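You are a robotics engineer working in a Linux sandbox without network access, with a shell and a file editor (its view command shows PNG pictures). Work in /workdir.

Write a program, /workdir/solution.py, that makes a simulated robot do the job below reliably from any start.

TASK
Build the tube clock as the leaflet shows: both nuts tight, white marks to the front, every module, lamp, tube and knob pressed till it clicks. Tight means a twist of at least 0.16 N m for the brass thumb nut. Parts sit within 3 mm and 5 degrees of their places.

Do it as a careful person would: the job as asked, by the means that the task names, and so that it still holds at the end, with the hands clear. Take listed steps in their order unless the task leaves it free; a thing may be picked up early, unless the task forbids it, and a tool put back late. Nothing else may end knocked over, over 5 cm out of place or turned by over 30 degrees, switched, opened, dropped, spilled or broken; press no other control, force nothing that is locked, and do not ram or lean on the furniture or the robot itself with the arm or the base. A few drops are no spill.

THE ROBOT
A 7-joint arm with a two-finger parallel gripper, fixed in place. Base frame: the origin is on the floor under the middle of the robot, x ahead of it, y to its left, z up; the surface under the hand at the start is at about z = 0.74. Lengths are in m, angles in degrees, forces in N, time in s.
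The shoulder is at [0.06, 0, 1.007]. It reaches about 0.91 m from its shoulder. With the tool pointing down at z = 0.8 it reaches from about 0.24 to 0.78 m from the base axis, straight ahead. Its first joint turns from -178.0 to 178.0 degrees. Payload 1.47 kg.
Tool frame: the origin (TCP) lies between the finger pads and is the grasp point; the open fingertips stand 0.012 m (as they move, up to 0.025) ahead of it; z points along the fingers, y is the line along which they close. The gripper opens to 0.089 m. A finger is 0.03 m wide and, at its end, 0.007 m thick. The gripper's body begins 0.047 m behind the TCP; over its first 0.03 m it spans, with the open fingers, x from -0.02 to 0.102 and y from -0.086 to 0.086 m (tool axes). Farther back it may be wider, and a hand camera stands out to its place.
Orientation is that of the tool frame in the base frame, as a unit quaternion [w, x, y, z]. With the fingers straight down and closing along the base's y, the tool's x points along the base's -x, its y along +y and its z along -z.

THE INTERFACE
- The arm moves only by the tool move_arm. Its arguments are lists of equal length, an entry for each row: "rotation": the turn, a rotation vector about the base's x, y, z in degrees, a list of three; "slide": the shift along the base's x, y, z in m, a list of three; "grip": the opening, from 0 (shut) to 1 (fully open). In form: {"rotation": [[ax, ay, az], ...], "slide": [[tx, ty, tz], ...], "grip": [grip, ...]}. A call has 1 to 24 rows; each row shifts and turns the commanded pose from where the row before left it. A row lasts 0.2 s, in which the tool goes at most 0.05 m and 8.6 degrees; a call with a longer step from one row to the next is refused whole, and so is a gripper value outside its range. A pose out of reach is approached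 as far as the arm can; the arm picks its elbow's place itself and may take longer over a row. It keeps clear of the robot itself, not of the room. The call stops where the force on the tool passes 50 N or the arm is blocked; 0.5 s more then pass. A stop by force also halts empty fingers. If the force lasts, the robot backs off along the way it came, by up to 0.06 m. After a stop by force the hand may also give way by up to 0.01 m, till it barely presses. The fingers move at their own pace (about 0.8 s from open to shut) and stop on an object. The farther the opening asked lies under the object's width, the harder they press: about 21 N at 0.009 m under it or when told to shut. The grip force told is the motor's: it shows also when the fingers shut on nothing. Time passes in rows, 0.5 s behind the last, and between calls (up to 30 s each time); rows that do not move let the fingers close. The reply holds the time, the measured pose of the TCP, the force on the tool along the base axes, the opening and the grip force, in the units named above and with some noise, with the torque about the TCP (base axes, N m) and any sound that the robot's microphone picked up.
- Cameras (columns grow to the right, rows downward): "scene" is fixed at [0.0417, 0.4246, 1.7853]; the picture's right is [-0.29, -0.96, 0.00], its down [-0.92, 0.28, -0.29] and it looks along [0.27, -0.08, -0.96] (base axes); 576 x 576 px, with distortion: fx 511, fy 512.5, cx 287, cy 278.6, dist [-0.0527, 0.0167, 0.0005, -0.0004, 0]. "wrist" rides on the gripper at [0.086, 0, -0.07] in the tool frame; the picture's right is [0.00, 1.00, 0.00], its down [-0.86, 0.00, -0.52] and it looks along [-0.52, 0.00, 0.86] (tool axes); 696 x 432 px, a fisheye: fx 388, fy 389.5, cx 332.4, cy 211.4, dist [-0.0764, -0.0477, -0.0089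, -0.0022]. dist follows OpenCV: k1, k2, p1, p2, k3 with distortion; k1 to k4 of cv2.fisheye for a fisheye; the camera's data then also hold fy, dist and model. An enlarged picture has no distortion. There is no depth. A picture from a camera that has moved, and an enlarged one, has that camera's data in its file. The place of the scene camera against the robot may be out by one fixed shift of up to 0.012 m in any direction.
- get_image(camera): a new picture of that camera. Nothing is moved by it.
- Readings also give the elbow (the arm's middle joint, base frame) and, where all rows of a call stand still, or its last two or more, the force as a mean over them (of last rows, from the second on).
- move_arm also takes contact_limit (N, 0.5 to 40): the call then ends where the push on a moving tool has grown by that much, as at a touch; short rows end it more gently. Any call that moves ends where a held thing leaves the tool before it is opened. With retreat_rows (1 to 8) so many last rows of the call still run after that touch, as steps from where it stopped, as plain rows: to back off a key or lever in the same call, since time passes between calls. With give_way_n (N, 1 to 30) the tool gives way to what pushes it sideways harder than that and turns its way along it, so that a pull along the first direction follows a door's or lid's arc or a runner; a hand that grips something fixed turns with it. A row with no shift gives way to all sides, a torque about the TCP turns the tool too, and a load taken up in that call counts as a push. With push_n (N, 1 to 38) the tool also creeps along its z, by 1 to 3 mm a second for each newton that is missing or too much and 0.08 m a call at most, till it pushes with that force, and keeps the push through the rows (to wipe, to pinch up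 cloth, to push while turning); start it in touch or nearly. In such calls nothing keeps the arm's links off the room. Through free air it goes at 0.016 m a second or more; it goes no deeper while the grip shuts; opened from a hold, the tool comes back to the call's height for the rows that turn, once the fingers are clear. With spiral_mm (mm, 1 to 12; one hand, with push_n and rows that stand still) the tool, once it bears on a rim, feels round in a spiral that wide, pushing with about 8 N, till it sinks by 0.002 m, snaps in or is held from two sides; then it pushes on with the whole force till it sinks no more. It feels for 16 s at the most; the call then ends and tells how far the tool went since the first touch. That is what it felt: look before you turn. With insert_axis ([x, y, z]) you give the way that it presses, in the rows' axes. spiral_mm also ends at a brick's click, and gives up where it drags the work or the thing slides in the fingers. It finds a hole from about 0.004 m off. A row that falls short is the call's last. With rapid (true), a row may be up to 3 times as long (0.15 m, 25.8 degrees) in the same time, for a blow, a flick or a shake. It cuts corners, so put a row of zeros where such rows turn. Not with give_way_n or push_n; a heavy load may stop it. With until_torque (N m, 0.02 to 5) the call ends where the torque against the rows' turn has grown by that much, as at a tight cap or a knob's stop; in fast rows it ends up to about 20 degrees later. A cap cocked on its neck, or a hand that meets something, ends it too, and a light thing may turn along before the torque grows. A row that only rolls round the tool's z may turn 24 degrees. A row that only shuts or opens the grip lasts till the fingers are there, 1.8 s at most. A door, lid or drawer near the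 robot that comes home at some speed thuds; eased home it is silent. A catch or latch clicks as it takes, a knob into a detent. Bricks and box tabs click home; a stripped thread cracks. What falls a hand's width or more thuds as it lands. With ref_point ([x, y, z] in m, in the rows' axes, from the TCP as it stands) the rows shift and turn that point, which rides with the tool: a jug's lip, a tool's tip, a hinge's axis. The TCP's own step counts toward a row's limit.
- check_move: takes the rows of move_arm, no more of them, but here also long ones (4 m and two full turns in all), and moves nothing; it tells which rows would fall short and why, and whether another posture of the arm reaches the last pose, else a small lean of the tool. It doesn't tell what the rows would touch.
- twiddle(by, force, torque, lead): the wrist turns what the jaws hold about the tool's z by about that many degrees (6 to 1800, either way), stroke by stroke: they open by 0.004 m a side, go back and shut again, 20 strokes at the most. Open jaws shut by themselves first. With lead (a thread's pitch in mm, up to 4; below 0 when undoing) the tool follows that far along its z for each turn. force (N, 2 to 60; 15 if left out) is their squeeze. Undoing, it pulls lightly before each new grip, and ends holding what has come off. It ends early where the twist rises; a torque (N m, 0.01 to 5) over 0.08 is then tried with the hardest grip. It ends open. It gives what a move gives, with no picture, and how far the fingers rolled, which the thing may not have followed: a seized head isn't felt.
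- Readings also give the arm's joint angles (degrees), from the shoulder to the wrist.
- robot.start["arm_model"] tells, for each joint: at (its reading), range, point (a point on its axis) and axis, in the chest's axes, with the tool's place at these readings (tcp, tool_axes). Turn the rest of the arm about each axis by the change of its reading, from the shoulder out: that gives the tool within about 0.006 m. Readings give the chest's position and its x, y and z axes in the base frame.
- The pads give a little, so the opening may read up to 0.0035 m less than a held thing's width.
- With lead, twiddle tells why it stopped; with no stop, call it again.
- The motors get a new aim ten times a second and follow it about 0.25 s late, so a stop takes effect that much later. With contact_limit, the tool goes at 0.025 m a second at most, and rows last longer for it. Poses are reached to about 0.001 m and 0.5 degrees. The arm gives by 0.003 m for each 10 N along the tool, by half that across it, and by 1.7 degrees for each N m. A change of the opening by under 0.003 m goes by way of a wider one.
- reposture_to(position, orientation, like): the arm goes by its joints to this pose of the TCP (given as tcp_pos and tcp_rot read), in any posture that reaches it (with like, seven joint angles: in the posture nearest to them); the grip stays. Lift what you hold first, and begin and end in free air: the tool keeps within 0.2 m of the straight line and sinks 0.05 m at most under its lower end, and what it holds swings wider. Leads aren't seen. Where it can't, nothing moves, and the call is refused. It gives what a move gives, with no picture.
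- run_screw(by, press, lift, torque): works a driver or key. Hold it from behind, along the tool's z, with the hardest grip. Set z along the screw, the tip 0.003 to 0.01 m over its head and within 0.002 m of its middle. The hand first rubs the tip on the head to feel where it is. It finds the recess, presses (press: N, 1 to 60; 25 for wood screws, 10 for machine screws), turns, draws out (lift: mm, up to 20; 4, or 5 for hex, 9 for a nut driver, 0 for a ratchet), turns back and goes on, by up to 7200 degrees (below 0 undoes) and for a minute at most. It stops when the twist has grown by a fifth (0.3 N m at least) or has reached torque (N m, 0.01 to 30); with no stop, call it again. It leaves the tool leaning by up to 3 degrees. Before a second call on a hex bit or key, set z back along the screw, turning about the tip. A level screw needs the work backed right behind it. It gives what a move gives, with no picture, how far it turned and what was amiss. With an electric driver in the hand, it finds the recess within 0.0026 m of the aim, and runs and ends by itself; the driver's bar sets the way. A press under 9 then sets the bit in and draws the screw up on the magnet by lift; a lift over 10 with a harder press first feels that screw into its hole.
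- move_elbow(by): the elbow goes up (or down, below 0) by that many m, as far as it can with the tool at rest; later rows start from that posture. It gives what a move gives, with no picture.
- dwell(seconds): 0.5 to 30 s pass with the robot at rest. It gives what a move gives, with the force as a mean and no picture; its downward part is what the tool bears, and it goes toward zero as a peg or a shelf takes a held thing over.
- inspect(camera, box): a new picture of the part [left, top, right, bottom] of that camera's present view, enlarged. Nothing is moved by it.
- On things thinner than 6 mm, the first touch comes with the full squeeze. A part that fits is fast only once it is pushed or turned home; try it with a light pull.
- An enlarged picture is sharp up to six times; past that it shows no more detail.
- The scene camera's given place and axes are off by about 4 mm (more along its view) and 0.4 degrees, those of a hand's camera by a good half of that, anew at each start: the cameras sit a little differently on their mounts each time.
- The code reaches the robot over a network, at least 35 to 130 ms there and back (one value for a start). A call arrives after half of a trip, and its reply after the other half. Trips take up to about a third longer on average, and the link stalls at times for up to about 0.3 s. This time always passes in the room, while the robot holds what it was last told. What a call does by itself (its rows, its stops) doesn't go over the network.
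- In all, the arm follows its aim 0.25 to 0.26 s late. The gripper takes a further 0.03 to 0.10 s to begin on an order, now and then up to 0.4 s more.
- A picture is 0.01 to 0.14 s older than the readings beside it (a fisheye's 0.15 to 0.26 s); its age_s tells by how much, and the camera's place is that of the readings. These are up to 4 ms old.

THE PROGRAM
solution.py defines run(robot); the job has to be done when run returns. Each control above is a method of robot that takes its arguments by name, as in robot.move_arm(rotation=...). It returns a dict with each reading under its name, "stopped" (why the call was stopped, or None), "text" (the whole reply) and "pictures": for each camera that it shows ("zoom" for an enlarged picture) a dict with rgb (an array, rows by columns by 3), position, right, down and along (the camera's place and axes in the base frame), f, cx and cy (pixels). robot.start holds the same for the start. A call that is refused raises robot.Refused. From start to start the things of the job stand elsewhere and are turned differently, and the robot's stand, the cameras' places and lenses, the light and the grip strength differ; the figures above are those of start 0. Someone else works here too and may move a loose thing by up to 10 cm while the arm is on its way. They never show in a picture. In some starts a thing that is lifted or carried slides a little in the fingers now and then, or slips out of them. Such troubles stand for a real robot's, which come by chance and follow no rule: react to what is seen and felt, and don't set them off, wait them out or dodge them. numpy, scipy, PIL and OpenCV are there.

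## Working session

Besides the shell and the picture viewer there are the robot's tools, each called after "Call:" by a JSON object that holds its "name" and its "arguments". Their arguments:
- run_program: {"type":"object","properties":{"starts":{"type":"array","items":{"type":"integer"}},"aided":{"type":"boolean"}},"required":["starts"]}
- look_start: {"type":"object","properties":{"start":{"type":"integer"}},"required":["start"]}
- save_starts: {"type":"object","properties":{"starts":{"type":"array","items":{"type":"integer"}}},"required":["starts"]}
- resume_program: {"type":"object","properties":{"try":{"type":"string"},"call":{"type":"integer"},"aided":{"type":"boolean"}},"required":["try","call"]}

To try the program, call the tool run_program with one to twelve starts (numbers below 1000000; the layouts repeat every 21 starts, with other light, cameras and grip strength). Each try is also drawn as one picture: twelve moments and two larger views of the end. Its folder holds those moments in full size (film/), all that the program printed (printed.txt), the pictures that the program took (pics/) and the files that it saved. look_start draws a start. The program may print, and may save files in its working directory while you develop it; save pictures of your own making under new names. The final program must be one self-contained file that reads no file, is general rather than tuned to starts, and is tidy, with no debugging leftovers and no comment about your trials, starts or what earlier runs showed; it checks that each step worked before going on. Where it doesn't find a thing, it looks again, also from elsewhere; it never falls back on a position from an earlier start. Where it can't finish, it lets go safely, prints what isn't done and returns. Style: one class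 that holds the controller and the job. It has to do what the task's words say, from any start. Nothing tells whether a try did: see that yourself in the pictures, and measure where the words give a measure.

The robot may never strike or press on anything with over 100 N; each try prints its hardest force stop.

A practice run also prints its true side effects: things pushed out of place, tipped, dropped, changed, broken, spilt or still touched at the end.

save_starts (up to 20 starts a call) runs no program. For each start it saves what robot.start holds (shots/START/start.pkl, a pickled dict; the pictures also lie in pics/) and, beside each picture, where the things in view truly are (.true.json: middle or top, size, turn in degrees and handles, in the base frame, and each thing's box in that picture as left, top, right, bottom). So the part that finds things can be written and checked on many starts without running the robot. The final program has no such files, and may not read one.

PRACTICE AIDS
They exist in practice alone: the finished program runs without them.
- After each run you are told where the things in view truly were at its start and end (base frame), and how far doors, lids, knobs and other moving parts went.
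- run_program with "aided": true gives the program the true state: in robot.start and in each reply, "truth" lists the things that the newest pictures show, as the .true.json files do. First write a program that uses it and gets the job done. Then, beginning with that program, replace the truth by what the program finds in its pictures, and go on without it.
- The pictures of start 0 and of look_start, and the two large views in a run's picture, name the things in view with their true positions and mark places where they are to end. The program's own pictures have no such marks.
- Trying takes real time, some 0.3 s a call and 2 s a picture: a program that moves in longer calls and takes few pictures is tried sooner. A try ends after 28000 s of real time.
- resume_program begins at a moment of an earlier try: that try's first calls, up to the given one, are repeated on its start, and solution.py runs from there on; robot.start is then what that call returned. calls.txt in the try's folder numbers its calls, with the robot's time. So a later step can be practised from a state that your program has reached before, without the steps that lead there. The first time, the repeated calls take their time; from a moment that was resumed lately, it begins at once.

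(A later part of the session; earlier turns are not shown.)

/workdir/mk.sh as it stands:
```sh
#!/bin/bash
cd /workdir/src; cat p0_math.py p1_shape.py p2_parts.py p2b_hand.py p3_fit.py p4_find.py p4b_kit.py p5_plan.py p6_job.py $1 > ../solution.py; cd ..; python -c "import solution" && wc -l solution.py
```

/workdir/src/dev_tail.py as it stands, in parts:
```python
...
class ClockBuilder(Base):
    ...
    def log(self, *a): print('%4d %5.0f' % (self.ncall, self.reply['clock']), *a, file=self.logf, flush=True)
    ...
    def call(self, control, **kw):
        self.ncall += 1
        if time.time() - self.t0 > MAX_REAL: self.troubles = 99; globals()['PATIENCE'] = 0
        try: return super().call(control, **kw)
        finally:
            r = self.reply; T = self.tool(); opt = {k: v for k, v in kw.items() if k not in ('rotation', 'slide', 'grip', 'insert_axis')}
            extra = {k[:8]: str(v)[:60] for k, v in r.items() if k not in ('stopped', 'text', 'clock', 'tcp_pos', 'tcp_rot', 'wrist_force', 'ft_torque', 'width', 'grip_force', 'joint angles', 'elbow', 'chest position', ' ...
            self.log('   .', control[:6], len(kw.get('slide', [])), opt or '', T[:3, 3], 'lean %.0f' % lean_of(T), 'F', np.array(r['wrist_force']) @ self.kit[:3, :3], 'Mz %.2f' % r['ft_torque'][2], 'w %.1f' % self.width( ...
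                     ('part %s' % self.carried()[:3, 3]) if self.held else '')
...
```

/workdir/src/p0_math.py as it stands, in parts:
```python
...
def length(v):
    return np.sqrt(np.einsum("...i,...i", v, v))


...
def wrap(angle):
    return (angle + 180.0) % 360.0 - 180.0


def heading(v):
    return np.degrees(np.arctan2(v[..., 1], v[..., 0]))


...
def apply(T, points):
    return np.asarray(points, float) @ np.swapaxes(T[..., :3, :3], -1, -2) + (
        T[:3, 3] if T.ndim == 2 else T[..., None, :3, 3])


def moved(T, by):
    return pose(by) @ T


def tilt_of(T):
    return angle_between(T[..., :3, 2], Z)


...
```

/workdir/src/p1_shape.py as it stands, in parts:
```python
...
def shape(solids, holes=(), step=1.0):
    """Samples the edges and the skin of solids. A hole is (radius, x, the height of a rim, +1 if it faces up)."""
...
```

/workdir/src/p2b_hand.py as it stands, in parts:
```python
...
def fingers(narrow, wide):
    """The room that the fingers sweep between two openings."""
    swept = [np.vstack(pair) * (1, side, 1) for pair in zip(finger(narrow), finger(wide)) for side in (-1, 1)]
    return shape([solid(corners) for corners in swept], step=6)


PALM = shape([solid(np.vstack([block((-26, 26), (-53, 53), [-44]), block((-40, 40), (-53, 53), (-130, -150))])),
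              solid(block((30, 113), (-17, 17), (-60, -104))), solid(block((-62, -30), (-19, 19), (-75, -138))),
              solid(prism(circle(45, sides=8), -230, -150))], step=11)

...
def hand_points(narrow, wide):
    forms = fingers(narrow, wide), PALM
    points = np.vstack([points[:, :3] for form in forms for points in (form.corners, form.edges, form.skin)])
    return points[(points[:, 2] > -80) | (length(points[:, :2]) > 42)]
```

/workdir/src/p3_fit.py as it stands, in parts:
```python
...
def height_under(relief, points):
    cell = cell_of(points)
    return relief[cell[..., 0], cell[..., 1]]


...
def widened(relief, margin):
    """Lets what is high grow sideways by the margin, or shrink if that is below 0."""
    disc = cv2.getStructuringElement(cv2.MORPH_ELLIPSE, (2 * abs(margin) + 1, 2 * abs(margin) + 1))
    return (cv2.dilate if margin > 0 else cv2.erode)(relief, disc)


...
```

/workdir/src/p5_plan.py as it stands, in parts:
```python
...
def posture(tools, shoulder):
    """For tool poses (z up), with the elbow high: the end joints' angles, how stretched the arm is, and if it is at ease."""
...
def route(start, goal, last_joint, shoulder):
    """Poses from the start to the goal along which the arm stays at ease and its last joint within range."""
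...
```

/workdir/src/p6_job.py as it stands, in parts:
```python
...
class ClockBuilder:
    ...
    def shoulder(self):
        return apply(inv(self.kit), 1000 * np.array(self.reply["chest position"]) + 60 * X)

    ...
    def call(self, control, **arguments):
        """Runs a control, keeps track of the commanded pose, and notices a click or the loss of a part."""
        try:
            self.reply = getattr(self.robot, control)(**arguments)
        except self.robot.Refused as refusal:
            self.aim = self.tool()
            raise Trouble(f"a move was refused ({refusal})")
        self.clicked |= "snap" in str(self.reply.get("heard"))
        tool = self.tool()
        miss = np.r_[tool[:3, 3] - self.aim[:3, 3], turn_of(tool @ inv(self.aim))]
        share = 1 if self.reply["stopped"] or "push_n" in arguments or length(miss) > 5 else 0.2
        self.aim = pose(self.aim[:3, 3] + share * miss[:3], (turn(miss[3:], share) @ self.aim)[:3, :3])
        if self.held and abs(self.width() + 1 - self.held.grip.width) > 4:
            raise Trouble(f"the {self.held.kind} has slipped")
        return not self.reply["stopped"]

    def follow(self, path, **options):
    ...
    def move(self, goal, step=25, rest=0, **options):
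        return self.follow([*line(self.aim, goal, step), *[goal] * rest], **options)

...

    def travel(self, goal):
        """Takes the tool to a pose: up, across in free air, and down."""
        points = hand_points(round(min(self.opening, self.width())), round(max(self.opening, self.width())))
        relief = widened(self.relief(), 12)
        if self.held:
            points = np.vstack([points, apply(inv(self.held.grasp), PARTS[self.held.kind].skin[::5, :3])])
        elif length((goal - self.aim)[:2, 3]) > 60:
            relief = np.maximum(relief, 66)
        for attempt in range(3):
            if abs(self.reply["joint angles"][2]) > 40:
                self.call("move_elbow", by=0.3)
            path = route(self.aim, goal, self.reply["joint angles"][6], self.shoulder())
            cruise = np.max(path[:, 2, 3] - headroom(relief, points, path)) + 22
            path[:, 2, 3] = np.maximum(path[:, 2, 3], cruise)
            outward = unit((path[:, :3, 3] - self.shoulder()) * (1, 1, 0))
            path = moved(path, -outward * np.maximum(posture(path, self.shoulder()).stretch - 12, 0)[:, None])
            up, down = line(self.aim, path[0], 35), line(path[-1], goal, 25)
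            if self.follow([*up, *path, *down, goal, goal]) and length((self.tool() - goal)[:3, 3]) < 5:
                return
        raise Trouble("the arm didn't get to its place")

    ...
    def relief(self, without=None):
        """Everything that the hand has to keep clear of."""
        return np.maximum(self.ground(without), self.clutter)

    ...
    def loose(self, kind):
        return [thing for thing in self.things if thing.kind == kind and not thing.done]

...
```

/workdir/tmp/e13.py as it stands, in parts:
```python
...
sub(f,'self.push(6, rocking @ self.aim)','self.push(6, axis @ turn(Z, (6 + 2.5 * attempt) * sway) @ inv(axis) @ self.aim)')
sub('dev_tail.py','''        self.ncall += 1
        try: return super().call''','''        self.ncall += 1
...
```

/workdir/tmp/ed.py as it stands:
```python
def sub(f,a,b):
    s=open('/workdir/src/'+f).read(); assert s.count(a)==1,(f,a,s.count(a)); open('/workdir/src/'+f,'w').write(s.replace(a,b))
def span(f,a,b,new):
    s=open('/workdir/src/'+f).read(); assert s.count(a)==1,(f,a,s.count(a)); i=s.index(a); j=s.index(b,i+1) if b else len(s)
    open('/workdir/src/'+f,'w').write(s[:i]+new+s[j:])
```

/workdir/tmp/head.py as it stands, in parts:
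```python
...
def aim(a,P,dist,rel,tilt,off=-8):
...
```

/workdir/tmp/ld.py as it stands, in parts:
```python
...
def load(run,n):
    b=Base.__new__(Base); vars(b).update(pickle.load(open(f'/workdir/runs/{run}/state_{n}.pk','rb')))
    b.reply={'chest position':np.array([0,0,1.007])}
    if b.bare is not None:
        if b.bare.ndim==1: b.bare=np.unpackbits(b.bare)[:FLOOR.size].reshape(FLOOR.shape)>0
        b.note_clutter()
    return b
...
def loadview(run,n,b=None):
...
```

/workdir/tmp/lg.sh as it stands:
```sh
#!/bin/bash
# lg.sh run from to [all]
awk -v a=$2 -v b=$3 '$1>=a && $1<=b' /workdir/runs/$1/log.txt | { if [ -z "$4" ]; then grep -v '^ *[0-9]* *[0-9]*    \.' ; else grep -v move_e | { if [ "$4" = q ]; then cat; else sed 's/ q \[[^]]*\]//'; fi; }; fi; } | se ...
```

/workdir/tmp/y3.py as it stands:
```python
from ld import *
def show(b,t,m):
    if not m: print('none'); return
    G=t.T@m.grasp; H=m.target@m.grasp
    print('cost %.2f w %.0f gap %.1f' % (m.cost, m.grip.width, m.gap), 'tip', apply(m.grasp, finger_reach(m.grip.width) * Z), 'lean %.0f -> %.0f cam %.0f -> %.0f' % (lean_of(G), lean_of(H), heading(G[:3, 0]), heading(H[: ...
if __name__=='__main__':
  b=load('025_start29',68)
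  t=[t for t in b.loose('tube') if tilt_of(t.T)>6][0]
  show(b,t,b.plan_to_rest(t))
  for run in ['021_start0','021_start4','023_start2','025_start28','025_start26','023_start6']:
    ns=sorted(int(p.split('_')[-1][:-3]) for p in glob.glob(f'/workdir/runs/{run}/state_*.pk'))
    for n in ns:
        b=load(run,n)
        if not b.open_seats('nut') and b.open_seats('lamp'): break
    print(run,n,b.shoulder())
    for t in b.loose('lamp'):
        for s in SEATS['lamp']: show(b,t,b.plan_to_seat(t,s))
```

```bash
cd /workdir; cat > tmp/qq.py <<'E'
import re,sys,glob,numpy as np
def rows(run):
    for l in open(f'/workdir/runs/{run}/log.txt'):
        m=re.match(r' *(\d+) +\d+ +\. (\S+) (\d+) .*?(\[[^]]*\]) lean (\d+).* q \[([^]]*)\]',l)
        if m: yield int(m[1]),m[2],m[4],int(m[5]),np.array(m[6].split(),int)
if len(sys.argv)>1:
    for n,c,p,lean,q in rows(sys.argv[1]):
        if int(sys.argv[2])<=n<=int(sys.argv[3]): print(n,c,p,lean,q)
else:
    for d in sorted(glob.glob('/workdir/runs/02[1-9]*')+glob.glob('/workdir/runs/03*')):
        r=list(rows(d.split('/')[-1]))
        if not r: continue
        q=np.array([x[4] for x in r]); print(d[-11:],len(r),'elbow calls',sum(x[1]=='move_e' for x in r),'max|j3|',abs(q[:,2]).max(),'j1',q[:,0].min(),q[:,0].max(),'j2min',q[:,1].min(),'first>70',next((x[0] for x in r if abs(x[4][2])>70),None), 'n>70',(abs(q[:,2])>70).sum())
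E
python tmp/qq.py; cat src/dev_arm.py | head -40
```

```text
/021_start0 392 elbow calls 4 max|j3| 76 j1 2 107 j2min -32 first>70 53 n>70 1
/021_start1 389 elbow calls 10 max|j3| 55 j1 -124 36 j2min -36 first>70 None n>70 0
/021_start2 129 elbow calls 4 max|j3| 49 j1 -23 91 j2min -55 first>70 None n>70 0
/021_start3 399 elbow calls 6 max|j3| 54 j1 -14 101 j2min -22 first>70 None n>70 0
/021_start4 375 elbow calls 12 max|j3| 53 j1 -23 102 j2min -32 first>70 None n>70 0
/021_start6 48 elbow calls 6 max|j3| 78 j1 -41 126 j2min -46 first>70 54 n>70 7
/023_start2 426 elbow calls 7 max|j3| 61 j1 -24 102 j2min -59 first>70 None n>70 0
/023_start5 275 elbow calls 14 max|j3| 63 j1 -8 101 j2min -25 first>70 None n>70 0
/023_start6 592 elbow calls 19 max|j3| 77 j1 -41 106 j2min -46 first>70 54 n>70 1
/023_start7 399 elbow calls 14 max|j3| 68 j1 1 110 j2min -21 first>70 None n>70 0
/023_start8 1384 elbow calls 89 max|j3| 79 j1 -22 118 j2min -34 first>70 1175 n>70 1
025_start26 388 elbow calls 7 max|j3| 54 j1 -1 93 j2min -28 first>70 None n>70 0
025_start28 422 elbow calls 9 max|j3| 62 j1 -8 104 j2min -23 first>70 None n>70 0
025_start29 351 elbow calls 13 max|j3| 65 j1 -39 122 j2min -33 first>70 None n>70 0
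025_start30 415 elbow calls 6 max|j3| 55 j1 -2 93 j2min -22 first>70 None n>70 0
025_start31 112 elbow calls 4 max|j3| 56 j1 -6 87 j2min -22 first>70 None n>70 0
026_start31 19 elbow calls 1 max|j3| 47 j1 56 108 j2min 35 first>70 None n>70 0
027_start11 142 elbow calls 16 max|j3| 62 j1 -45 80 j2min -48 first>70 None n>70 0
027_start13 217 elbow calls 7 max|j3| 76 j1 -1 149 j2min -21 first>70 241 n>70 1
027_start14 408 elbow calls 5 max|j3| 54 j1 6 106 j2min -22 first>70 None n>70 0
027_start29 190 elbow calls 7 max|j3| 64 j1 -39 119 j2min -32 first>70 None n>70 0
027_start31 141 elbow calls 7 max|j3| 58 j1 2 103 j2min -21 first>70 None n>70 0
027_start33 403 elbow calls 5 max|j3| 66 j1 -4 98 j2min -38 first>70 None n>70 0
028_start11 409 elbow calls 16 max|j3| 70 j1 -43 93 j2min -48 first>70 None n>70 0
028_start13 421 elbow calls 8 max|j3| 55 j1 -4 102 j2min -22 first>70 None n>70 0
028_start16 348 elbow calls 22 max|j3| 156 j1 11 176 j2min -70 first>70 271 n>70 141
028_start29 471 elbow calls 10 max|j3| 64 j1 -39 119 j2min -34 first>70 None n>70 0
028_start31 321 elbow calls 28 max|j3| 158 j1 -5 176 j2min -72 first>70 215 n>70 162
028_start36 476 elbow calls 11 max|j3| 70 j1 -10 120 j2min -42 first>70 None n>70 0
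import pickle
class Arm:
    def __init__(self, robot):
        self.robot=robot; self.reply=robot.start; self.kit=np.eye(4); self.opening=89.0
        self.mount=MOUNT.copy(); self.n=0
        m=robot.start.get('arm_model') or pickle.load(open('/workdir/shots/0/start.pkl','rb'))['arm_model']
        chest=pose(np.array(robot.start['chest position'])*1000,np.array(robot.start['chest axes']).T)
        self.zero=np.array(m['at']); self.limits=np.array(m['range'])
        self.pivots=apply(chest,np.array(m['point'])*1000); self.axes=unit(np.array(m['axis'])@chest[:3,:3].T)
        self.tool_at_zero=chest@pose(np.array(m['tcp'])*1000,np.array(m['tool_axes']).T)
        self.lens=robot.start['pictures']['wrist']
    def tool(self):
        w,x,y,z=self.reply['tcp_rot']
        return inv(self.kit)@pose(np.array(self.reply['tcp_pos'])*1000,Rotation.from_quat([x,y,z,w]).as_matrix())
    def forward(self,q):
        T=np.tile(np.eye(4),(len(q),1,1)); pivots=[];axes=[]
        for j in range(7):
            pivots.append(T[:,:3,:3]@self.pivots[j]+T[:,:3,3]); axes.append(T[:,:3,:3]@self.axes[j])
            J=np.tile(np.eye(4),(len(q),1,1))
            J[:,:3,:3]=Rotation.from_rotvec(np.outer(q[:,j]-self.zero[j],self.axes[j]),degrees=True).as_matrix()
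            J[:,:3,3]=self.pivots[j]-J[:,:3,:3]@self.pivots[j]
            T=T@J
        return T@self.tool_at_zero,np.stack(pivots,1),np.stack(axes,1)
    def joints_for(self,tools):
        goal=self.kit@np.asarray(tools)
        side=heading(goal[:,:3,3]-200*goal[:,:3,2]-self.pivots[0])
        q=np.tile([0.,15,0,95,0,65,0],(len(goal),1)); q[:,0]=side; q[:,6]=wrap(side-heading(goal[:,:3,0]))
        free=[0,1,3,4,5,6]
        for _ in range(25):
            T,pivots,axes=self.forward(q)
            miss=np.hstack([goal[:,:3,3]-T[:,:3,3],5*turn_of(goal@inv(T))])
            J=np.concatenate([np.radians(np.cross(axes,T[:,None,:3,3]-pivots)),5*axes],2)[:,free]
            step=np.linalg.solve(J@J.transpose(0,2,1)+0.02*np.eye(6),J@miss[...,None])[...,0]
            q[:,free]+=step/np.maximum(1,np.abs(step).max(1,keepdims=True)/25)
        q[:,6]=wrap(q[:,6])
        return q,np.linalg.norm(miss,axis=1)<1
    def send(self,path,**kw):
        T=self.kit@np.asarray(path)
        slide=np.diff(T[:,:3,3],axis=0)/1000; rot=turn_of(T[1:]@inv(T[:-1]))
        for i in range(0,len(slide),24):
```

```bash
cd /workdir; python tmp/qq.py 028_start31 205 226; echo; python tmp/qq.py 028_start16 262 280; tmp/lg.sh 028_start16 48 135 | grep -v " look " | grep -v ADD | head -40
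```

```text
205 move_a [   0.5 -110.3   36. ] 0 [ 93  14 -38 137  15  33 -93]
206 move_a [   0.4 -110.3   36.1] 0 [ 93  14 -38 137  15  33 -93]
207 move_a [   0.7 -110.3   52.6] 0 [ 94  11 -40 137  12  35 -90]
208 move_a [ 0.8  0.7 80.9] 0 [ 85  27 -37 110  21  49 -98]
210 move_a [ 0.5  1.  76.4] 0 [ 85  28 -37 110  21  49 -98]
211 move_a [ 0.7  0.9 59.9] 0 [ 84  30 -35 111  22  47 -98]
212 move_a [ 0.6  0.8 59.9] 0 [ 84  30 -35 111  22  47 -98]
213 move_a [ 0.8 -0.1 88. ] 0 [ 85  26 -36 110  20  50 -97]
215 move_a [181.6 -99.6 125.1] 6 [115  18 -89 132  31  46  42]
216 move_a [ 263.9 -143.7  142.9] 9 [108  32 -99 132  48  58  94]
218 move_e [ 263.8 -144.3  142.5] 9 [ 122   12 -108  135   25   46  110]
219 move_a [ 249.9 -107.1   55.5] 0 [ 138  -33 -114  126  -42   47   37]
221 move_a [ 247.9 -107.1   45.4] 0 [ 139  -34 -116  126  -44   46   37]
222 move_a [ 249.5 -108.    26.7] 0 [ 141  -36 -119  126  -47   45   39]
223 move_a [ 249.2 -107.8   27.4] 0 [ 141  -36 -119  126  -47   45   39]
224 move_a [ 249.2 -107.8   27.4] 0 [ 141  -36 -119  126  -47   45   39]
225 move_a [ 249.  -108.4   43.5] 0 [ 139  -34 -116  127  -44   46   37]
226 move_e [ 249.1 -108.4   43.3] 0 [ 172  -18 -151  129  -14   36   16]

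262 move_a [   1.3 -110.7   35.9] 0 [ 88  13 -34 137  14  33 -92]
263 move_a [   1.1 -110.4   52.7] 0 [ 89  10 -35 137  11  35 -90]
264 move_a [ 0.9 -0.5 79.9] 0 [ 82  26 -33 111  19  49 -97]
266 move_a [ 1.9 -0.2 76.7] 0 [ 81  27 -33 111  20  48 -97]
267 move_a [ 2.2  0.5 59.9] 0 [ 80  28 -32 111  21  46 -98]
268 move_a [ 1.1  0.3 59.8] 0 [ 80  28 -32 111  21  46 -98]
269 move_a [ 1.8 -0.1 87.8] 0 [ 81  25 -33 110  18  50 -96]
271 move_a [182.3 -99.2 125.8] 6 [111   8 -84 132  18  44  51]
272 move_a [ 264.2 -144.1  142.5] 9 [ 111   21 -100  133   37   52  102]
274 move_e [ 264.1 -144.4  142.3] 9 [ 122   11 -109  134   24   46  111]
275 move_a [ 253.3 -114.7   74.6] 0 [ 132  -32 -108  127  -40   50   -3]
276 move_a [ 250.  -107.7   56.3] 2 [ 135  -41 -108  123  -51   57  -41]
278 move_a [ 250.2 -107.3   45.8] 0 [ 134  -42 -109  125  -53   53  -40]
279 move_a [ 249.6 -107.5   28.8] 0 [ 136  -44 -111  125  -55   52  -39]
280 move_a [ 249.5 -107.6   28.8] 0 [ 136  -44 -111  125  -55   52  -39]
 52 142 SEEN tube [-290.2 81.9 12.8] tilt 90 yaw 0 sup 0.65 mark 1.02 views 2
 52 142 PLAN 0.7s cost 18.31 w 25 gap 6.5 tip [ 3.4 3.6 32.7] lean 7 -> 7 cam 91 -> -36 to tube [206.5 -77.4 12.8] tilt 90 yaw -127
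 60 161 PICKED tube [-290.3 82. 12.8] tilt 90 yaw 0
 64 170 HOLD tube [206.5 -78.6 22.8] tilt 90 yaw -126 by [ 0.7 -0.4 -0.9] [-0. 0.6 -0. ] grip 24.5
 68 175 PLAN 3.0s cost 6.70 w 25 gap 6.5 tip [ 2.9 3. 43.8] lean 23 -> 68 cam -36 -> 75 to tube [-315. 18. 41.] tilt 0 yaw 28
 68 175 ATTEMPT tube None real 469
 68 175 EXAMINE tube [206.5 -77.4 12.8] tilt 90 yaw -127
 75 197 SEEN tube [205.9 -77.9 12.8] tilt 90 yaw -126 sup 0.67 mark 1.13 views 2
 75 197 PLAN 2.7s cost 6.75 w 25 gap 6.5 tip [ 2.9 3. 43.8] lean 23 -> 68 cam -35 -> 75 to tube [-315. 18. 41.] tilt 0 yaw 30
 83 219 PICKED tube [205.9 -78.1 12.9] tilt 90 yaw -126
 88 231 HOLD tube [-316. 17.7 59.3] tilt 0 yaw 30 by [0.2 0.2 0.4] [-0. -0.4 -0. ] grip 28.0
 96 259 HOLD tube [-313.7 17.4 57.8] tilt 0 yaw 30 by [ 0. -0.2 -0.2] [-0. 0.1 -0. ] grip 27.9
 104 286 HOLD tube [-315.1 15.7 56.3] tilt 1 yaw 30 by [0.4 1.2 0.1] [-0. 1.1 -0. ] grip 27.6
 109 295 RECOVER : the tube didn't go in
 113 305 HOLD tube [207.3 -79. 21. ] tilt 90 yaw -125 by [ 0. -0. -0.] [-0. 0. 0.] grip 28.3
 119 313 ATTEMPT red module [-72.7 60. 26. ] real 762
 119 313 EXAMINE red module [-254.3 108.3 16.3] tilt 0 yaw 1
 121 317 SEEN red module [-254.4 108.5 16.4] tilt 0 yaw 1 sup 0.71 mark 0.00 views 1
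 121 317 PLAN 13.1s cost 2.40 w 20 gap 6.5 tip [-1.2 0. 13.2] lean 7 -> 8 cam -179 -> 180 to red module [-72.7 60. 37.4] tilt 0 yaw 0
 128 344 PICKED red module [-254.5 108.5 16.3] tilt 0 yaw 1
 131 349 HOLD red module [-72. 59.6 53.3] tilt 0 yaw -0 by [0. 0. 0.] [ 0. -0. 0.] grip 27.8
```

```bash
cd /workdir; grep -h "out of r" runs/02*/log.txt | grep -v "joint 1 at" | cut -c1-220 | head -5; grep -l "out of r" runs/02*/log.txt; grep -i -m3 "reach" runs/028_start31/calls.txt | cut -c1-200; tmp/lg.sh 028_start16 83 109 all | cut -c1-200 | sed 's/stopped in row \([0-9]*\): the force on the tool changed by as much a/TOUCH\1/'; n=$(grep RECOVER runs/028_start29/log.txt | head -1 | awk '{print $1}'); tmp/lg.sh 028_start29 $((n-8)) $n all | cut -c1-200
```

```text
  16    39    . move_e 0 {'by': 0.3} [-351.9 -163.7  260.2] lean 4 F [-0.1 -0.6  1.4] Mz -0.01 w 88.8 q [  92   15   11   91   -5   71 -141]  {'out of r': 'row 1'} 
  55   144    . move_e 0 {'by': 0.3} [-308.4  -93.   164.9] lean 9 F [-0.4 -0.5  0.3] Mz 0.01 w 88.8 q [  63   22   36  102  -24   56 -114]  {'out of r': 'row 1'} 
  88   217    . move_e 0 {'by': 0.3} [-72.7  58.3  89.6] lean 1 F [-0.1 -0.1  0.6] Mz 0.02 w 33.4 q [ 42  30  26 102 -17  52 -60]  {'out of r': 'row 1'} 
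 329   709    . move_e 0 {'by': 0.3} [-373.8 -139.2  160.9] lean 24 F [ 1.4  0.7 -0.3] Mz 0.02 w 88.1 q [ 95  20  12 105 -34  48 -98]  {'out of r': 'row 1'} 
  13    29    . move_e 0 {'by': 0.3} [  2.1  28.6 138.2] lean 4 F [-0.   0.3  0.4] Mz -0.02 w 88.9 q [ -67   22   39  106  -14   60 -136]  {'out of r': 'row 1'} 
runs/021_start0/log.txt
runs/021_start1/log.txt
runs/021_start2/log.txt
runs/021_start3/log.txt
runs/021_start4/log.txt
runs/021_start6/log.txt
runs/023_start2/log.txt
runs/023_start5/log.txt
runs/023_start6/log.txt
runs/023_start7/log.txt
runs/023_start8/log.txt
runs/025_start26/log.txt
runs/025_start28/log.txt
runs/025_start29/log.txt
runs/025_start30/log.txt
runs/025_start31/log.txt
runs/026_start31/log.txt
runs/027_start11/log.txt
runs/027_start13/log.txt
runs/027_start14/log.txt
runs/027_start29/log.txt
runs/027_start31/log.txt
runs/027_start33/log.txt
runs/028_start11/log.txt
runs/028_start13/log.txt
runs/028_start16/log.txt
runs/028_start29/log.txt
runs/028_start31/log.txt
runs/028_start36/log.txt
 83 219 . move_a 1 [218.5 -87.2 31.8] lean 23 F [-0.4 0.3 1.2] Mz 0.00 w 24.5 
 83 219 PICKED tube [205.9 -78.1 12.9] tilt 90 yaw -126
 84 221 . move_a 5 {cl15} [218. -87.4 47.8] lean 23 F [0.1 0.4 0.3] Mz 0.03 w 24.5 part [174.8 -56.7 29.1]
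 86 228 . move_a 24 [-215.2 -16.6 154.9] lean 42 F [-0.2 0.4 0. ] Mz 0.02 w 24.5 part [-234.9 -14.1 102.3]
 87 231 . move_a 13 [-320.9 -0.6 74.8] lean 68 F [-0.4 0.5 0.3] Mz 0.03 w 24.5 part [-316. 17.6 21.9]
 88 231 look [-316. 17.7 59.3] 115 TRUE digit tube [-316.5 18.2 59. ] tilt 1 yaw 30
 88 231 HOLD tube [-316. 17.7 59.3] tilt 0 yaw 30 by [0.2 0.2 0.4] [-0. -0.4 -0. ] grip 28.0
 89 232 . move_a 1 [-321.2 -0.6 70.2] lean 68 F [-0.4 -1. -0.5] Mz 0.03 w 24.5 part [-315.7 18.1 17.8]
 90 234 . move_a 5 {cl3} [-321. -1.1 61.4] lean 68 F [-0.1 0.6 0.2] Mz 0.00 w 24.5 TOUCH5 part [-315.8 17.5 8.9]
 91 236 . move_a 8 {'push_n': 5} [-321.3 -0.6 60.7] lean 67 F [ 0.6 -0.1 4.3] Mz 0.07 w 24.5 part [-316.6 17.8 8.1]
 92 253 . move_a 3 {'push_n': 8, 'spiral_mm': 3.0} [-319.6 -1.1 58.9] lean 67 F [ 2. -1.6 8.7] Mz 0.08 w 24.5 {'the tool': '[0.0006, -0.0016, -0.0019]'} part [-316.5 17.6 6.3]
 93 255 . move_a 8 {'push_n': 5} [-320.2 -2.3 59.3] lean 68 F [-0.4 0.1 4.8] Mz 0.00 w 24.5 part [-316.6 16.6 6.8]
 94 257 . move_a 5 {cl15} [-319.1 -2.7 72.9] lean 68 F [ 0.1 -0. 0.4] Mz -0.02 w 24.5 part [-314.8 16.6 20.6]
 95 259 . move_a 6 [-319. -1.5 72.6] lean 68 F [0.2 0.1 0.4] Mz 0.02 w 24.5 part [-313.4 17.4 20.3]
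 96 259 look [-313.7 17.4 57.8] 115 TRUE digit tube [-313.7 16.8 57. ] tilt 0 yaw 30
 96 259 HOLD tube [-313.7 17.4 57.8] tilt 0 yaw 30 by [ 0. -0.2 -0.2] [-0. 0.1 -0. ] grip 27.9
 97 260 . move_a 1 [-319.7 -0.8 68.7] lean 68 F [-0.4 0.4 -1.2] Mz 0.04 w 24.5 part [-314. 17.9 16.2]
 98 261 . move_a 5 {cl3} [-320.7 -1.4 62. ] lean 68 F [-0.4 -0.4 -0.1] Mz -0.04 w 24.5 TOUCH4 part [-315.1 17.3 9.5]
 99 264 . move_a 8 {'push_n': 5} [-320.3 -1. 61.3] lean 68 F [0. 0.1 5. ] Mz 0.02 w 24.5 part [-315.3 17.5 8.7]
 100 280 . move_a 3 {'push_n': 8, 'spiral_mm': 3.5} [-322. -2.2 59.5] lean 67 F [0.7 1.6 7.7] Mz -0.05 w 24.5 {'the tool': '[-0.0018, 0.0004, -0.0017]'} part [-317. 15.4 6.6]
 101 283 . move_a 8 {'push_n': 5} [-322. -2.2 59.6] lean 67 F [0.5 2.1 5.2] Mz 0.01 w 24.5 part [-316.9 15.4 6.7]
 102 284 . move_a 5 {cl15} [-322.5 -5.5 72.6] lean 67 F [-0.4 -0.1 -0.7] Mz -0.04 w 24.5 part [-317. 12.2 19.8]
 103 286 . move_a 6 [-320.4 -3.1 71.3] lean 68 F [ 0.4 -0.8 -0.2] Mz -0.02 w 24.5 part [-314.8 15.8 18.9]
 104 286 look [-315.1 15.7 56.3] 115 TRUE digit tube [-315.8 16.1 56. ] tilt 1 yaw 31
 104 286 HOLD tube [-315.1 15.7 56.3] tilt 1 yaw 30 by [0.4 1.2 0.1] [-0. 1.1 -0. ] grip 27.6
 105 288 . move_a 1 [-321.3 -2.6 68. ] lean 67 F [ 0.7 0.4 -1.5] Mz 0.01 w 24.5 part [-315.7 16.3 15.2]
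 106 289 . move_a 4 {cl3} [-320.8 -1.8 61.1] lean 67 F [-0.2 0.5 -0.1] Mz -0.03 w 24.5 TOUCH4 part [-315.3 17. 8.3]
 107 291 . move_a 8 {'push_n': 5} [-321. -1.7 60.3] lean 67 F [-0.7 0.1 5.5] Mz -0.03 w 24.5 part [-316. 17. 7.4]
 108 293 . move_a 8 {'push_n': 5} [-321.1 -1.7 60.2] lean 67 F [-0.3 0.6 5.2] Mz 0.02 w 24.5 part [-316. 17. 7.3]
 109 295 . move_a 5 {cl15} [-320.3 -2.8 72.2] lean 67 F [ 0.1 1.1 -0.9] Mz 0.01 w 24.5 part [-314.7 16.1 19.4]
 109 295 RECOVER : the tube didn't go in
 91 234 look [301.5 -45.4 12.8] 135 TRUE digit tube [301.1 -46.2 13.1] tilt 90 yaw 53
 92 242 . move_a 24 [277.5 -72.8 164.6] lean 7 F [-0.2 -0.5 -0.7] Mz -0.01 w 88.9 
 93 245 . move_a 16 [253.4 -60.4 164.4] lean 9 F [ 0.4 0.1 -0.3] Mz 0.02 w 88.9 
 94 245 look [301.5 -45.6 12.9] 135 TRUE digit tube [301.1 -46.2 13.1] tilt 90 yaw 53
 94 245 SEEN tube [301.5 -45.6 12.9] tilt 90 yaw 54 sup 0.66 mark 0.21 views 2
 94 245 PLAN 2.5s cost 5.85 w 25 gap 6.5 tip [ 0.6 -1.8 33. ] lean 38 -> 53 cam -36 -> 105 to tube [315. 18. 41.] tilt 0 yaw 175
 95 257 . move_a 24 [289.7 -56.4 103.4] lean 22 F [-0.1 -0.4 -0.3] Mz 0.01 w 38.6 
 96 261 . move_a 17 [310.6 -52.6 59.1] lean 38 F [ 0.1 -0.1 0. ] Mz 0.01 w 38.6 
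 97 261 look [301.5 -45.6 12.9] 105 TRUE digit tube [301.1 -46.2 13.1] tilt 90 yaw 53
 98 263 . move_a 1 [309.2 -53.8 49.3] lean 38 F [ 0.3 -0.4 0.1] Mz 0.04 w 38.6 
 99 264 . move_a 4 {cl4} [310.4 -53.7 42.4] lean 38 F [-0.1 0.2 0.8] Mz -0.02 w 38.6 stopped in row 4: the force on the tool changed by as much a 
 99 264 RECOVER : the fingers met something on their way to the tube
```

```bash
cd /workdir/tmp; cat > y4.py <<'E'
from y3 import *
dense=shape(PALM.solids,step=2.5); F=shape(fingers(25,25).solids,step=2)
print(len(hand_points(25,38)), len(PALM.skin),len(PALM.edges), len(fingers(25,38).skin), len(fingers(25,38).edges))
for run,st,n,dz in (('028_start16',68,88,61.2-74.8),('028_start29',None,97,42.4-59.1)):
    if st is None: st=max(k for k in (int(p.split('_')[-1][:-3]) for p in glob.glob(f'/workdir/runs/{run}/state_*.pk')) if k<n)
    b=load(run,st); v=loadview(run,n); tool=moved(v.tool,dz*Z)
    t=[t for t in b.loose('tube') if tilt_of(t.T)>6]; t=min(t,key=lambda t:length((t.T-tool)[:2,3]))
    rel=b.relief(t); w=round(v.width)
    for name,P in (('sparse',hand_points(w,w)),('palm',np.vstack([dense.skin[:,:3],dense.edges[:,:3]])),('fingers',shape(fingers(w,w).solids,step=2).skin[:,:3])):
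        for r in (rel,widened(rel,2)):
            Q=apply(tool,P); h=Q[:,2]-height_under(r,Q); k=h.argmin(); print(run,name,'%.1f'%h[k],P[k],Q[k])
E
python y4.py
```

```text
1591 298 336 402 490
028_start16 sparse 11.5 [-15.  -43.  -65.9] [-379.8  -53.7   72.5]
028_start16 sparse 9.2 [-15.  -43.  -65.9] [-379.8  -53.7   72.5]
028_start16 palm -6.4 [-28.6 -36.4 -59.8] [-373.2  -55.    57.6]
028_start16 palm -6.9 [-28.6 -36.4 -59.8] [-373.2  -55.    57.6]
028_start16 fingers 8.1 [-15.  -38.2 -63.9] [-374.6  -53.3   71.8]
028_start16 fingers 6.9 [-15.  -38.4 -61. ] [-374.1  -50.6   70.6]
028_start29 sparse 15.0 [ 13.5 -26.   24.2] [322.5 -29.2  15. ]
028_start29 sparse -2.2 [ 26.  -37.1 -44. ] [370.9 -50.9  61. ]
028_start29 palm -0.6 [ 26.4 -34.4 -46.6] [370.9 -54.3  62.8]
028_start29 palm -2.6 [ 26.4 -34.4 -46.6] [370.9 -54.3  62.8]
028_start29 fingers 15.3 [ 14.9 -19.7  22.8] [320.3 -35.3  15.3]
028_start29 fingers 15.3 [ 14.9 -19.7  22.8] [320.3 -35.3  15.3]
```

```bash
cd /workdir/tmp; cat > y2.py <<'E'
from ed import *
sub('p2b_hand.py','-230, -150))], step=11)','-230, -150))], step=5.5)')
sub('p2b_hand.py','''    return points[(points[:, 2] > -80) | (length(points[:, :2]) > 42)]''','''    outer = (points[:, 2] > -80) | (length(points[:, :2]) > 40)
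    return points[outer & ((points[:, 2] > -125) | (np.arange(len(points)) % 4 == 0))]''')
sub('p6_job.py','''        return not self.reply["stopped"]
''','''        return not self.reply["stopped"] and "out of reach" not in self.reply
''')
sub('p6_job.py','''            if abs(self.reply["joint angles"][2]) > 40:
                self.call("move_elbow", by=0.3)
            path = route(''','''            self.raise_elbow()
            path = route(''')
sub('p6_job.py','''    def travel(self, goal):''','''    def raise_elbow(self):
        """Undoes the elbow's drift to the side; if the shoulder has swung too far round, by the arm's joints."""
        joints = self.reply["joint angles"]
        if abs(joints[2]) > 82:
            self.move(moved(self.aim, max(0, 230 - self.aim[2, 3]) * Z), rest=2)
            arm = posture(self.aim, self.shoulder())
            with contextlib.suppress(Trouble):
                self.call("reposture_to", position=self.reply["tcp_pos"], orientation=self.reply["tcp_rot"],
                          like=[wrap(arm.first + heading(self.kit[:3, 0])), 0, 0, joints[3], 0, 60, float(arm.last)])
        elif abs(joints[2]) > 40:
            self.call("move_elbow", by=0.3)

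    def travel(self, goal):''')
sub('dev_tail.py',"extra = {k[:8]:","extra = {k[:14]:")
E
python y2.py; cd ..; ./mk.sh dev_tail.py; cd tmp; python y4.py | grep -E "sparse|^[0-9]"; ls ../runs/028_start31/state_2*; cp ../runs/028_start31/state_213.pk resume1.pk; grep -c "out of r" ../runs/028_start31/log.txt;  grep "out of r" ../runs/02*/log.txt | grep -v move_e | grep -v "joint 1 at" | cut -c1-250 | head
```

```text
1860 solution.py
2156 1187 670 402 490
028_start16 sparse -4.1 [-29.4 -37.  -65.1] [-375.2  -60.    58.9]
028_start16 sparse -6.0 [-28.2 -33.6 -57.5] [-369.9  -53.6   57.1]
028_start16 palm -6.4 [-28.6 -36.4 -59.8] [-373.2  -55.    57.6]
028_start16 palm -6.9 [-28.6 -36.4 -59.8] [-373.2  -55.    57.6]
028_start16 fingers 8.1 [-15.  -38.2 -63.9] [-374.6  -53.3   71.8]
028_start16 fingers 6.9 [-15.  -38.4 -61. ] [-374.1  -50.6   70.6]
028_start29 sparse -0.4 [ 27.  -32.1 -49.9] [371.6 -57.6  65.1]
028_start29 sparse -2.7 [ 26.  -33.5 -44. ] [368.8 -53.9  61. ]
028_start29 palm -0.6 [ 26.4 -34.4 -46.6] [370.9 -54.3  62.8]
028_start29 palm -2.6 [ 26.4 -34.4 -46.6] [370.9 -54.3  62.8]
028_start29 fingers 15.3 [ 14.9 -19.7  22.8] [320.3 -35.3  15.3]
028_start29 fingers 15.3 [ 14.9 -19.7  22.8] [320.3 -35.3  15.3]
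../runs/028_start31/state_214.pk
../runs/028_start31/state_286.pk
37cp: cannot stat '../runs/028_start31/state_213.pk': No such file or directory
```

```bash
cd /workdir; cp runs/028_start31/state_214.pk tmp/resume1.pk; sed -n 212,216p runs/028_start31/calls.txt
```

```text
212 550.4 s move_arm
213 552.1 s move_arm
214 552.2 s inspect
215 558.1 s move_arm
216 561.3 s move_arm
```

Call:
{"name": "resume_program", "arguments": {"try": "028_start31", "call": 214, "aided": true}}

```text
start 31: the program ran to its end; ended at 1181 s after 320 calls; force stops 0; side effects: none; picture: runs/029_start31/film.png
truly, at the start (base frame, m): brass spacer middle [0.037, 0.551, 0.759], turned 89.0 degrees; brass spacer middle [0.062, 0.724, 0.747], turned 44.0 degrees; gold fascia middle [0.316, 0.344, 0.768], turned -45.0 degrees; brass thumb nut middle [0.495, 0.17, 0.76], turned -45.0 degrees; brass thumb nut middle [0.537, 0.127, 0.76], turned -45.0 degrees; digit tube middle [0.23, 0.612, 0.793], turned -45.0 degrees; digit tube middle [0.184, 0.658, 0.793], turned -10.0 degrees; digit tube middle [0.138, 0.704, 0.793], turned -95.0 degrees; digit tube middle [0.583, 0.258, 0.793], turned -25.0 degrees; digit tube middle [0.629, 0.212, 0.793], turned -115.0 degrees; digit tube middle [0.675, 0.166, 0.793], turned -45.0 degrees; colon lamp middle [0.088, 0.647, 0.787], turned -45.0 degrees; colon lamp middle [0.619, 0.117, 0.787], turned -45.0 degrees; red power module middle [0.29, 0.679, 0.768], turned -45.0 degrees; blue timer module middle [0.226, 0.743, 0.766], turned 45.0 degrees; yellow receiver module middle [0.65, 0.318, 0.767], turned -45.0 degrees
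truly, at the end (base frame, m): gold fascia middle [0.393, 0.422, 0.792], turned -45.0 degrees; brass thumb nut middle [0.501, 0.315, 0.802], turned -141.0 degrees; brass thumb nut middle [0.286, 0.53, 0.802], turned -152.0 degrees; digit tube middle [0.313, 0.503, 0.817], turned -44.0 degrees; digit tube middle [0.338, 0.477, 0.817], turned -45.0 degrees; digit tube middle [0.381, 0.435, 0.817], turned -44.0 degrees; digit tube middle [0.474, 0.342, 0.817], turned -45.0 degrees; digit tube middle [0.449, 0.367, 0.817], turned -45.0 degrees; digit tube middle [0.406, 0.409, 0.817], turned -44.0 degrees; colon lamp middle [0.36, 0.456, 0.811], turned -43.0 degrees; colon lamp middle [0.428, 0.388, 0.811], turned -44.0 degrees; red power module middle [0.385, 0.515, 0.79], turned -45.0 degrees; blue timer module middle [0.436, 0.465, 0.787], turned -45.0 degrees; yellow receiver module middle [0.487, 0.414, 0.788], turned -45.0 degrees; cream setting knob middle [0.534, 0.367, 0.797], turned -31.0 degrees; cream setting knob middle [0.338, 0.562, 0.797], turned -5.0 degrees
The clock is built.
```

```bash
cd /workdir; rm tmp/resume1.pk; python tmp/qq.py 029_start31 0 14; grep -c repost runs/029_start31/log.txt; grep -E "repost|out of" runs/029_start31/log.txt | cut -c1-330 | head -6; grep "PLAN" runs/029_start31/log.txt | awk '{print $4}' | tr '\n' ' '
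```

```text
1
 219   570    . repost 0 {'position': [0.4778, 0.1349, 0.9816], 'orientation': [0.063, -0.547, 0.834, 0.04], 'like': [np.float64(14.735474419084), 0, 0, 132.2, 0, 60, 124.35762451722513]} [ 263.4 -143.9  229.8] lean 9 F [ 0.1  0.7 -0.1] Mz 0.00 w 37.4 q [ 14 -10   1 127   8  58 124]   
 358   817    . move_e 0 {'by': 0.3} [-152.2   -0.2   98.4] lean 0 F [-0.1 -0.9 -0.5] Mz -0.01 w 37.2 q [ 61  27   7 100  -4  53 -91]  {'out of reach, ': 'row 1'} 
 429   970    . move_e 0 {'by': 0.3} [-250.3  -63.6  169.9] lean 24 F [ 0.8 -0.2  0.7] Mz 0.00 w 88.6 q [  39   14   45  118  -40   39 -114]  {'out of reach, ': 'row 1'} 
 472  1055    . move_e 0 {'by': 0.3} [-314.6   19.    79.7] lean 0 F [ 0.2 -0.2  0.2] Mz 0.02 w 24.3 q [ 72  49  11  68 -10  64 -71]  {'out of reach, ': 'row 1'} part [-314.8   19.    20. ]
3.6s 0.4s 3.4s 0.4s 4.2s 0.3s 0.4s 0.4s 0.4s 0.4s 2.6s 0.4s 
```

```bash
cd /workdir/tmp; cat > y2.py <<'E'
from ed import *
sub('p6_job.py','''        return not self.reply["stopped"] and "out of reach" not in self.reply
''','''        return not self.reply["stopped"] and not any(name.startswith("out of reach") for name in self.reply)
''')
sub('dev_tail.py',"if k not in ('rotation', 'slide', 'grip', 'insert_axis')","if k not in ('rotation', 'slide', 'grip', 'insert_axis', 'position', 'orientation', 'like')")
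E
python y2.py; cd ..; ./mk.sh dev_tail.py; rm -rf runs/014* runs/019* runs/026*; df -h /workdir | tail -1
```

```text
1860 solution.py
/dev/vda        252G  3.9G   78G   5% /
```

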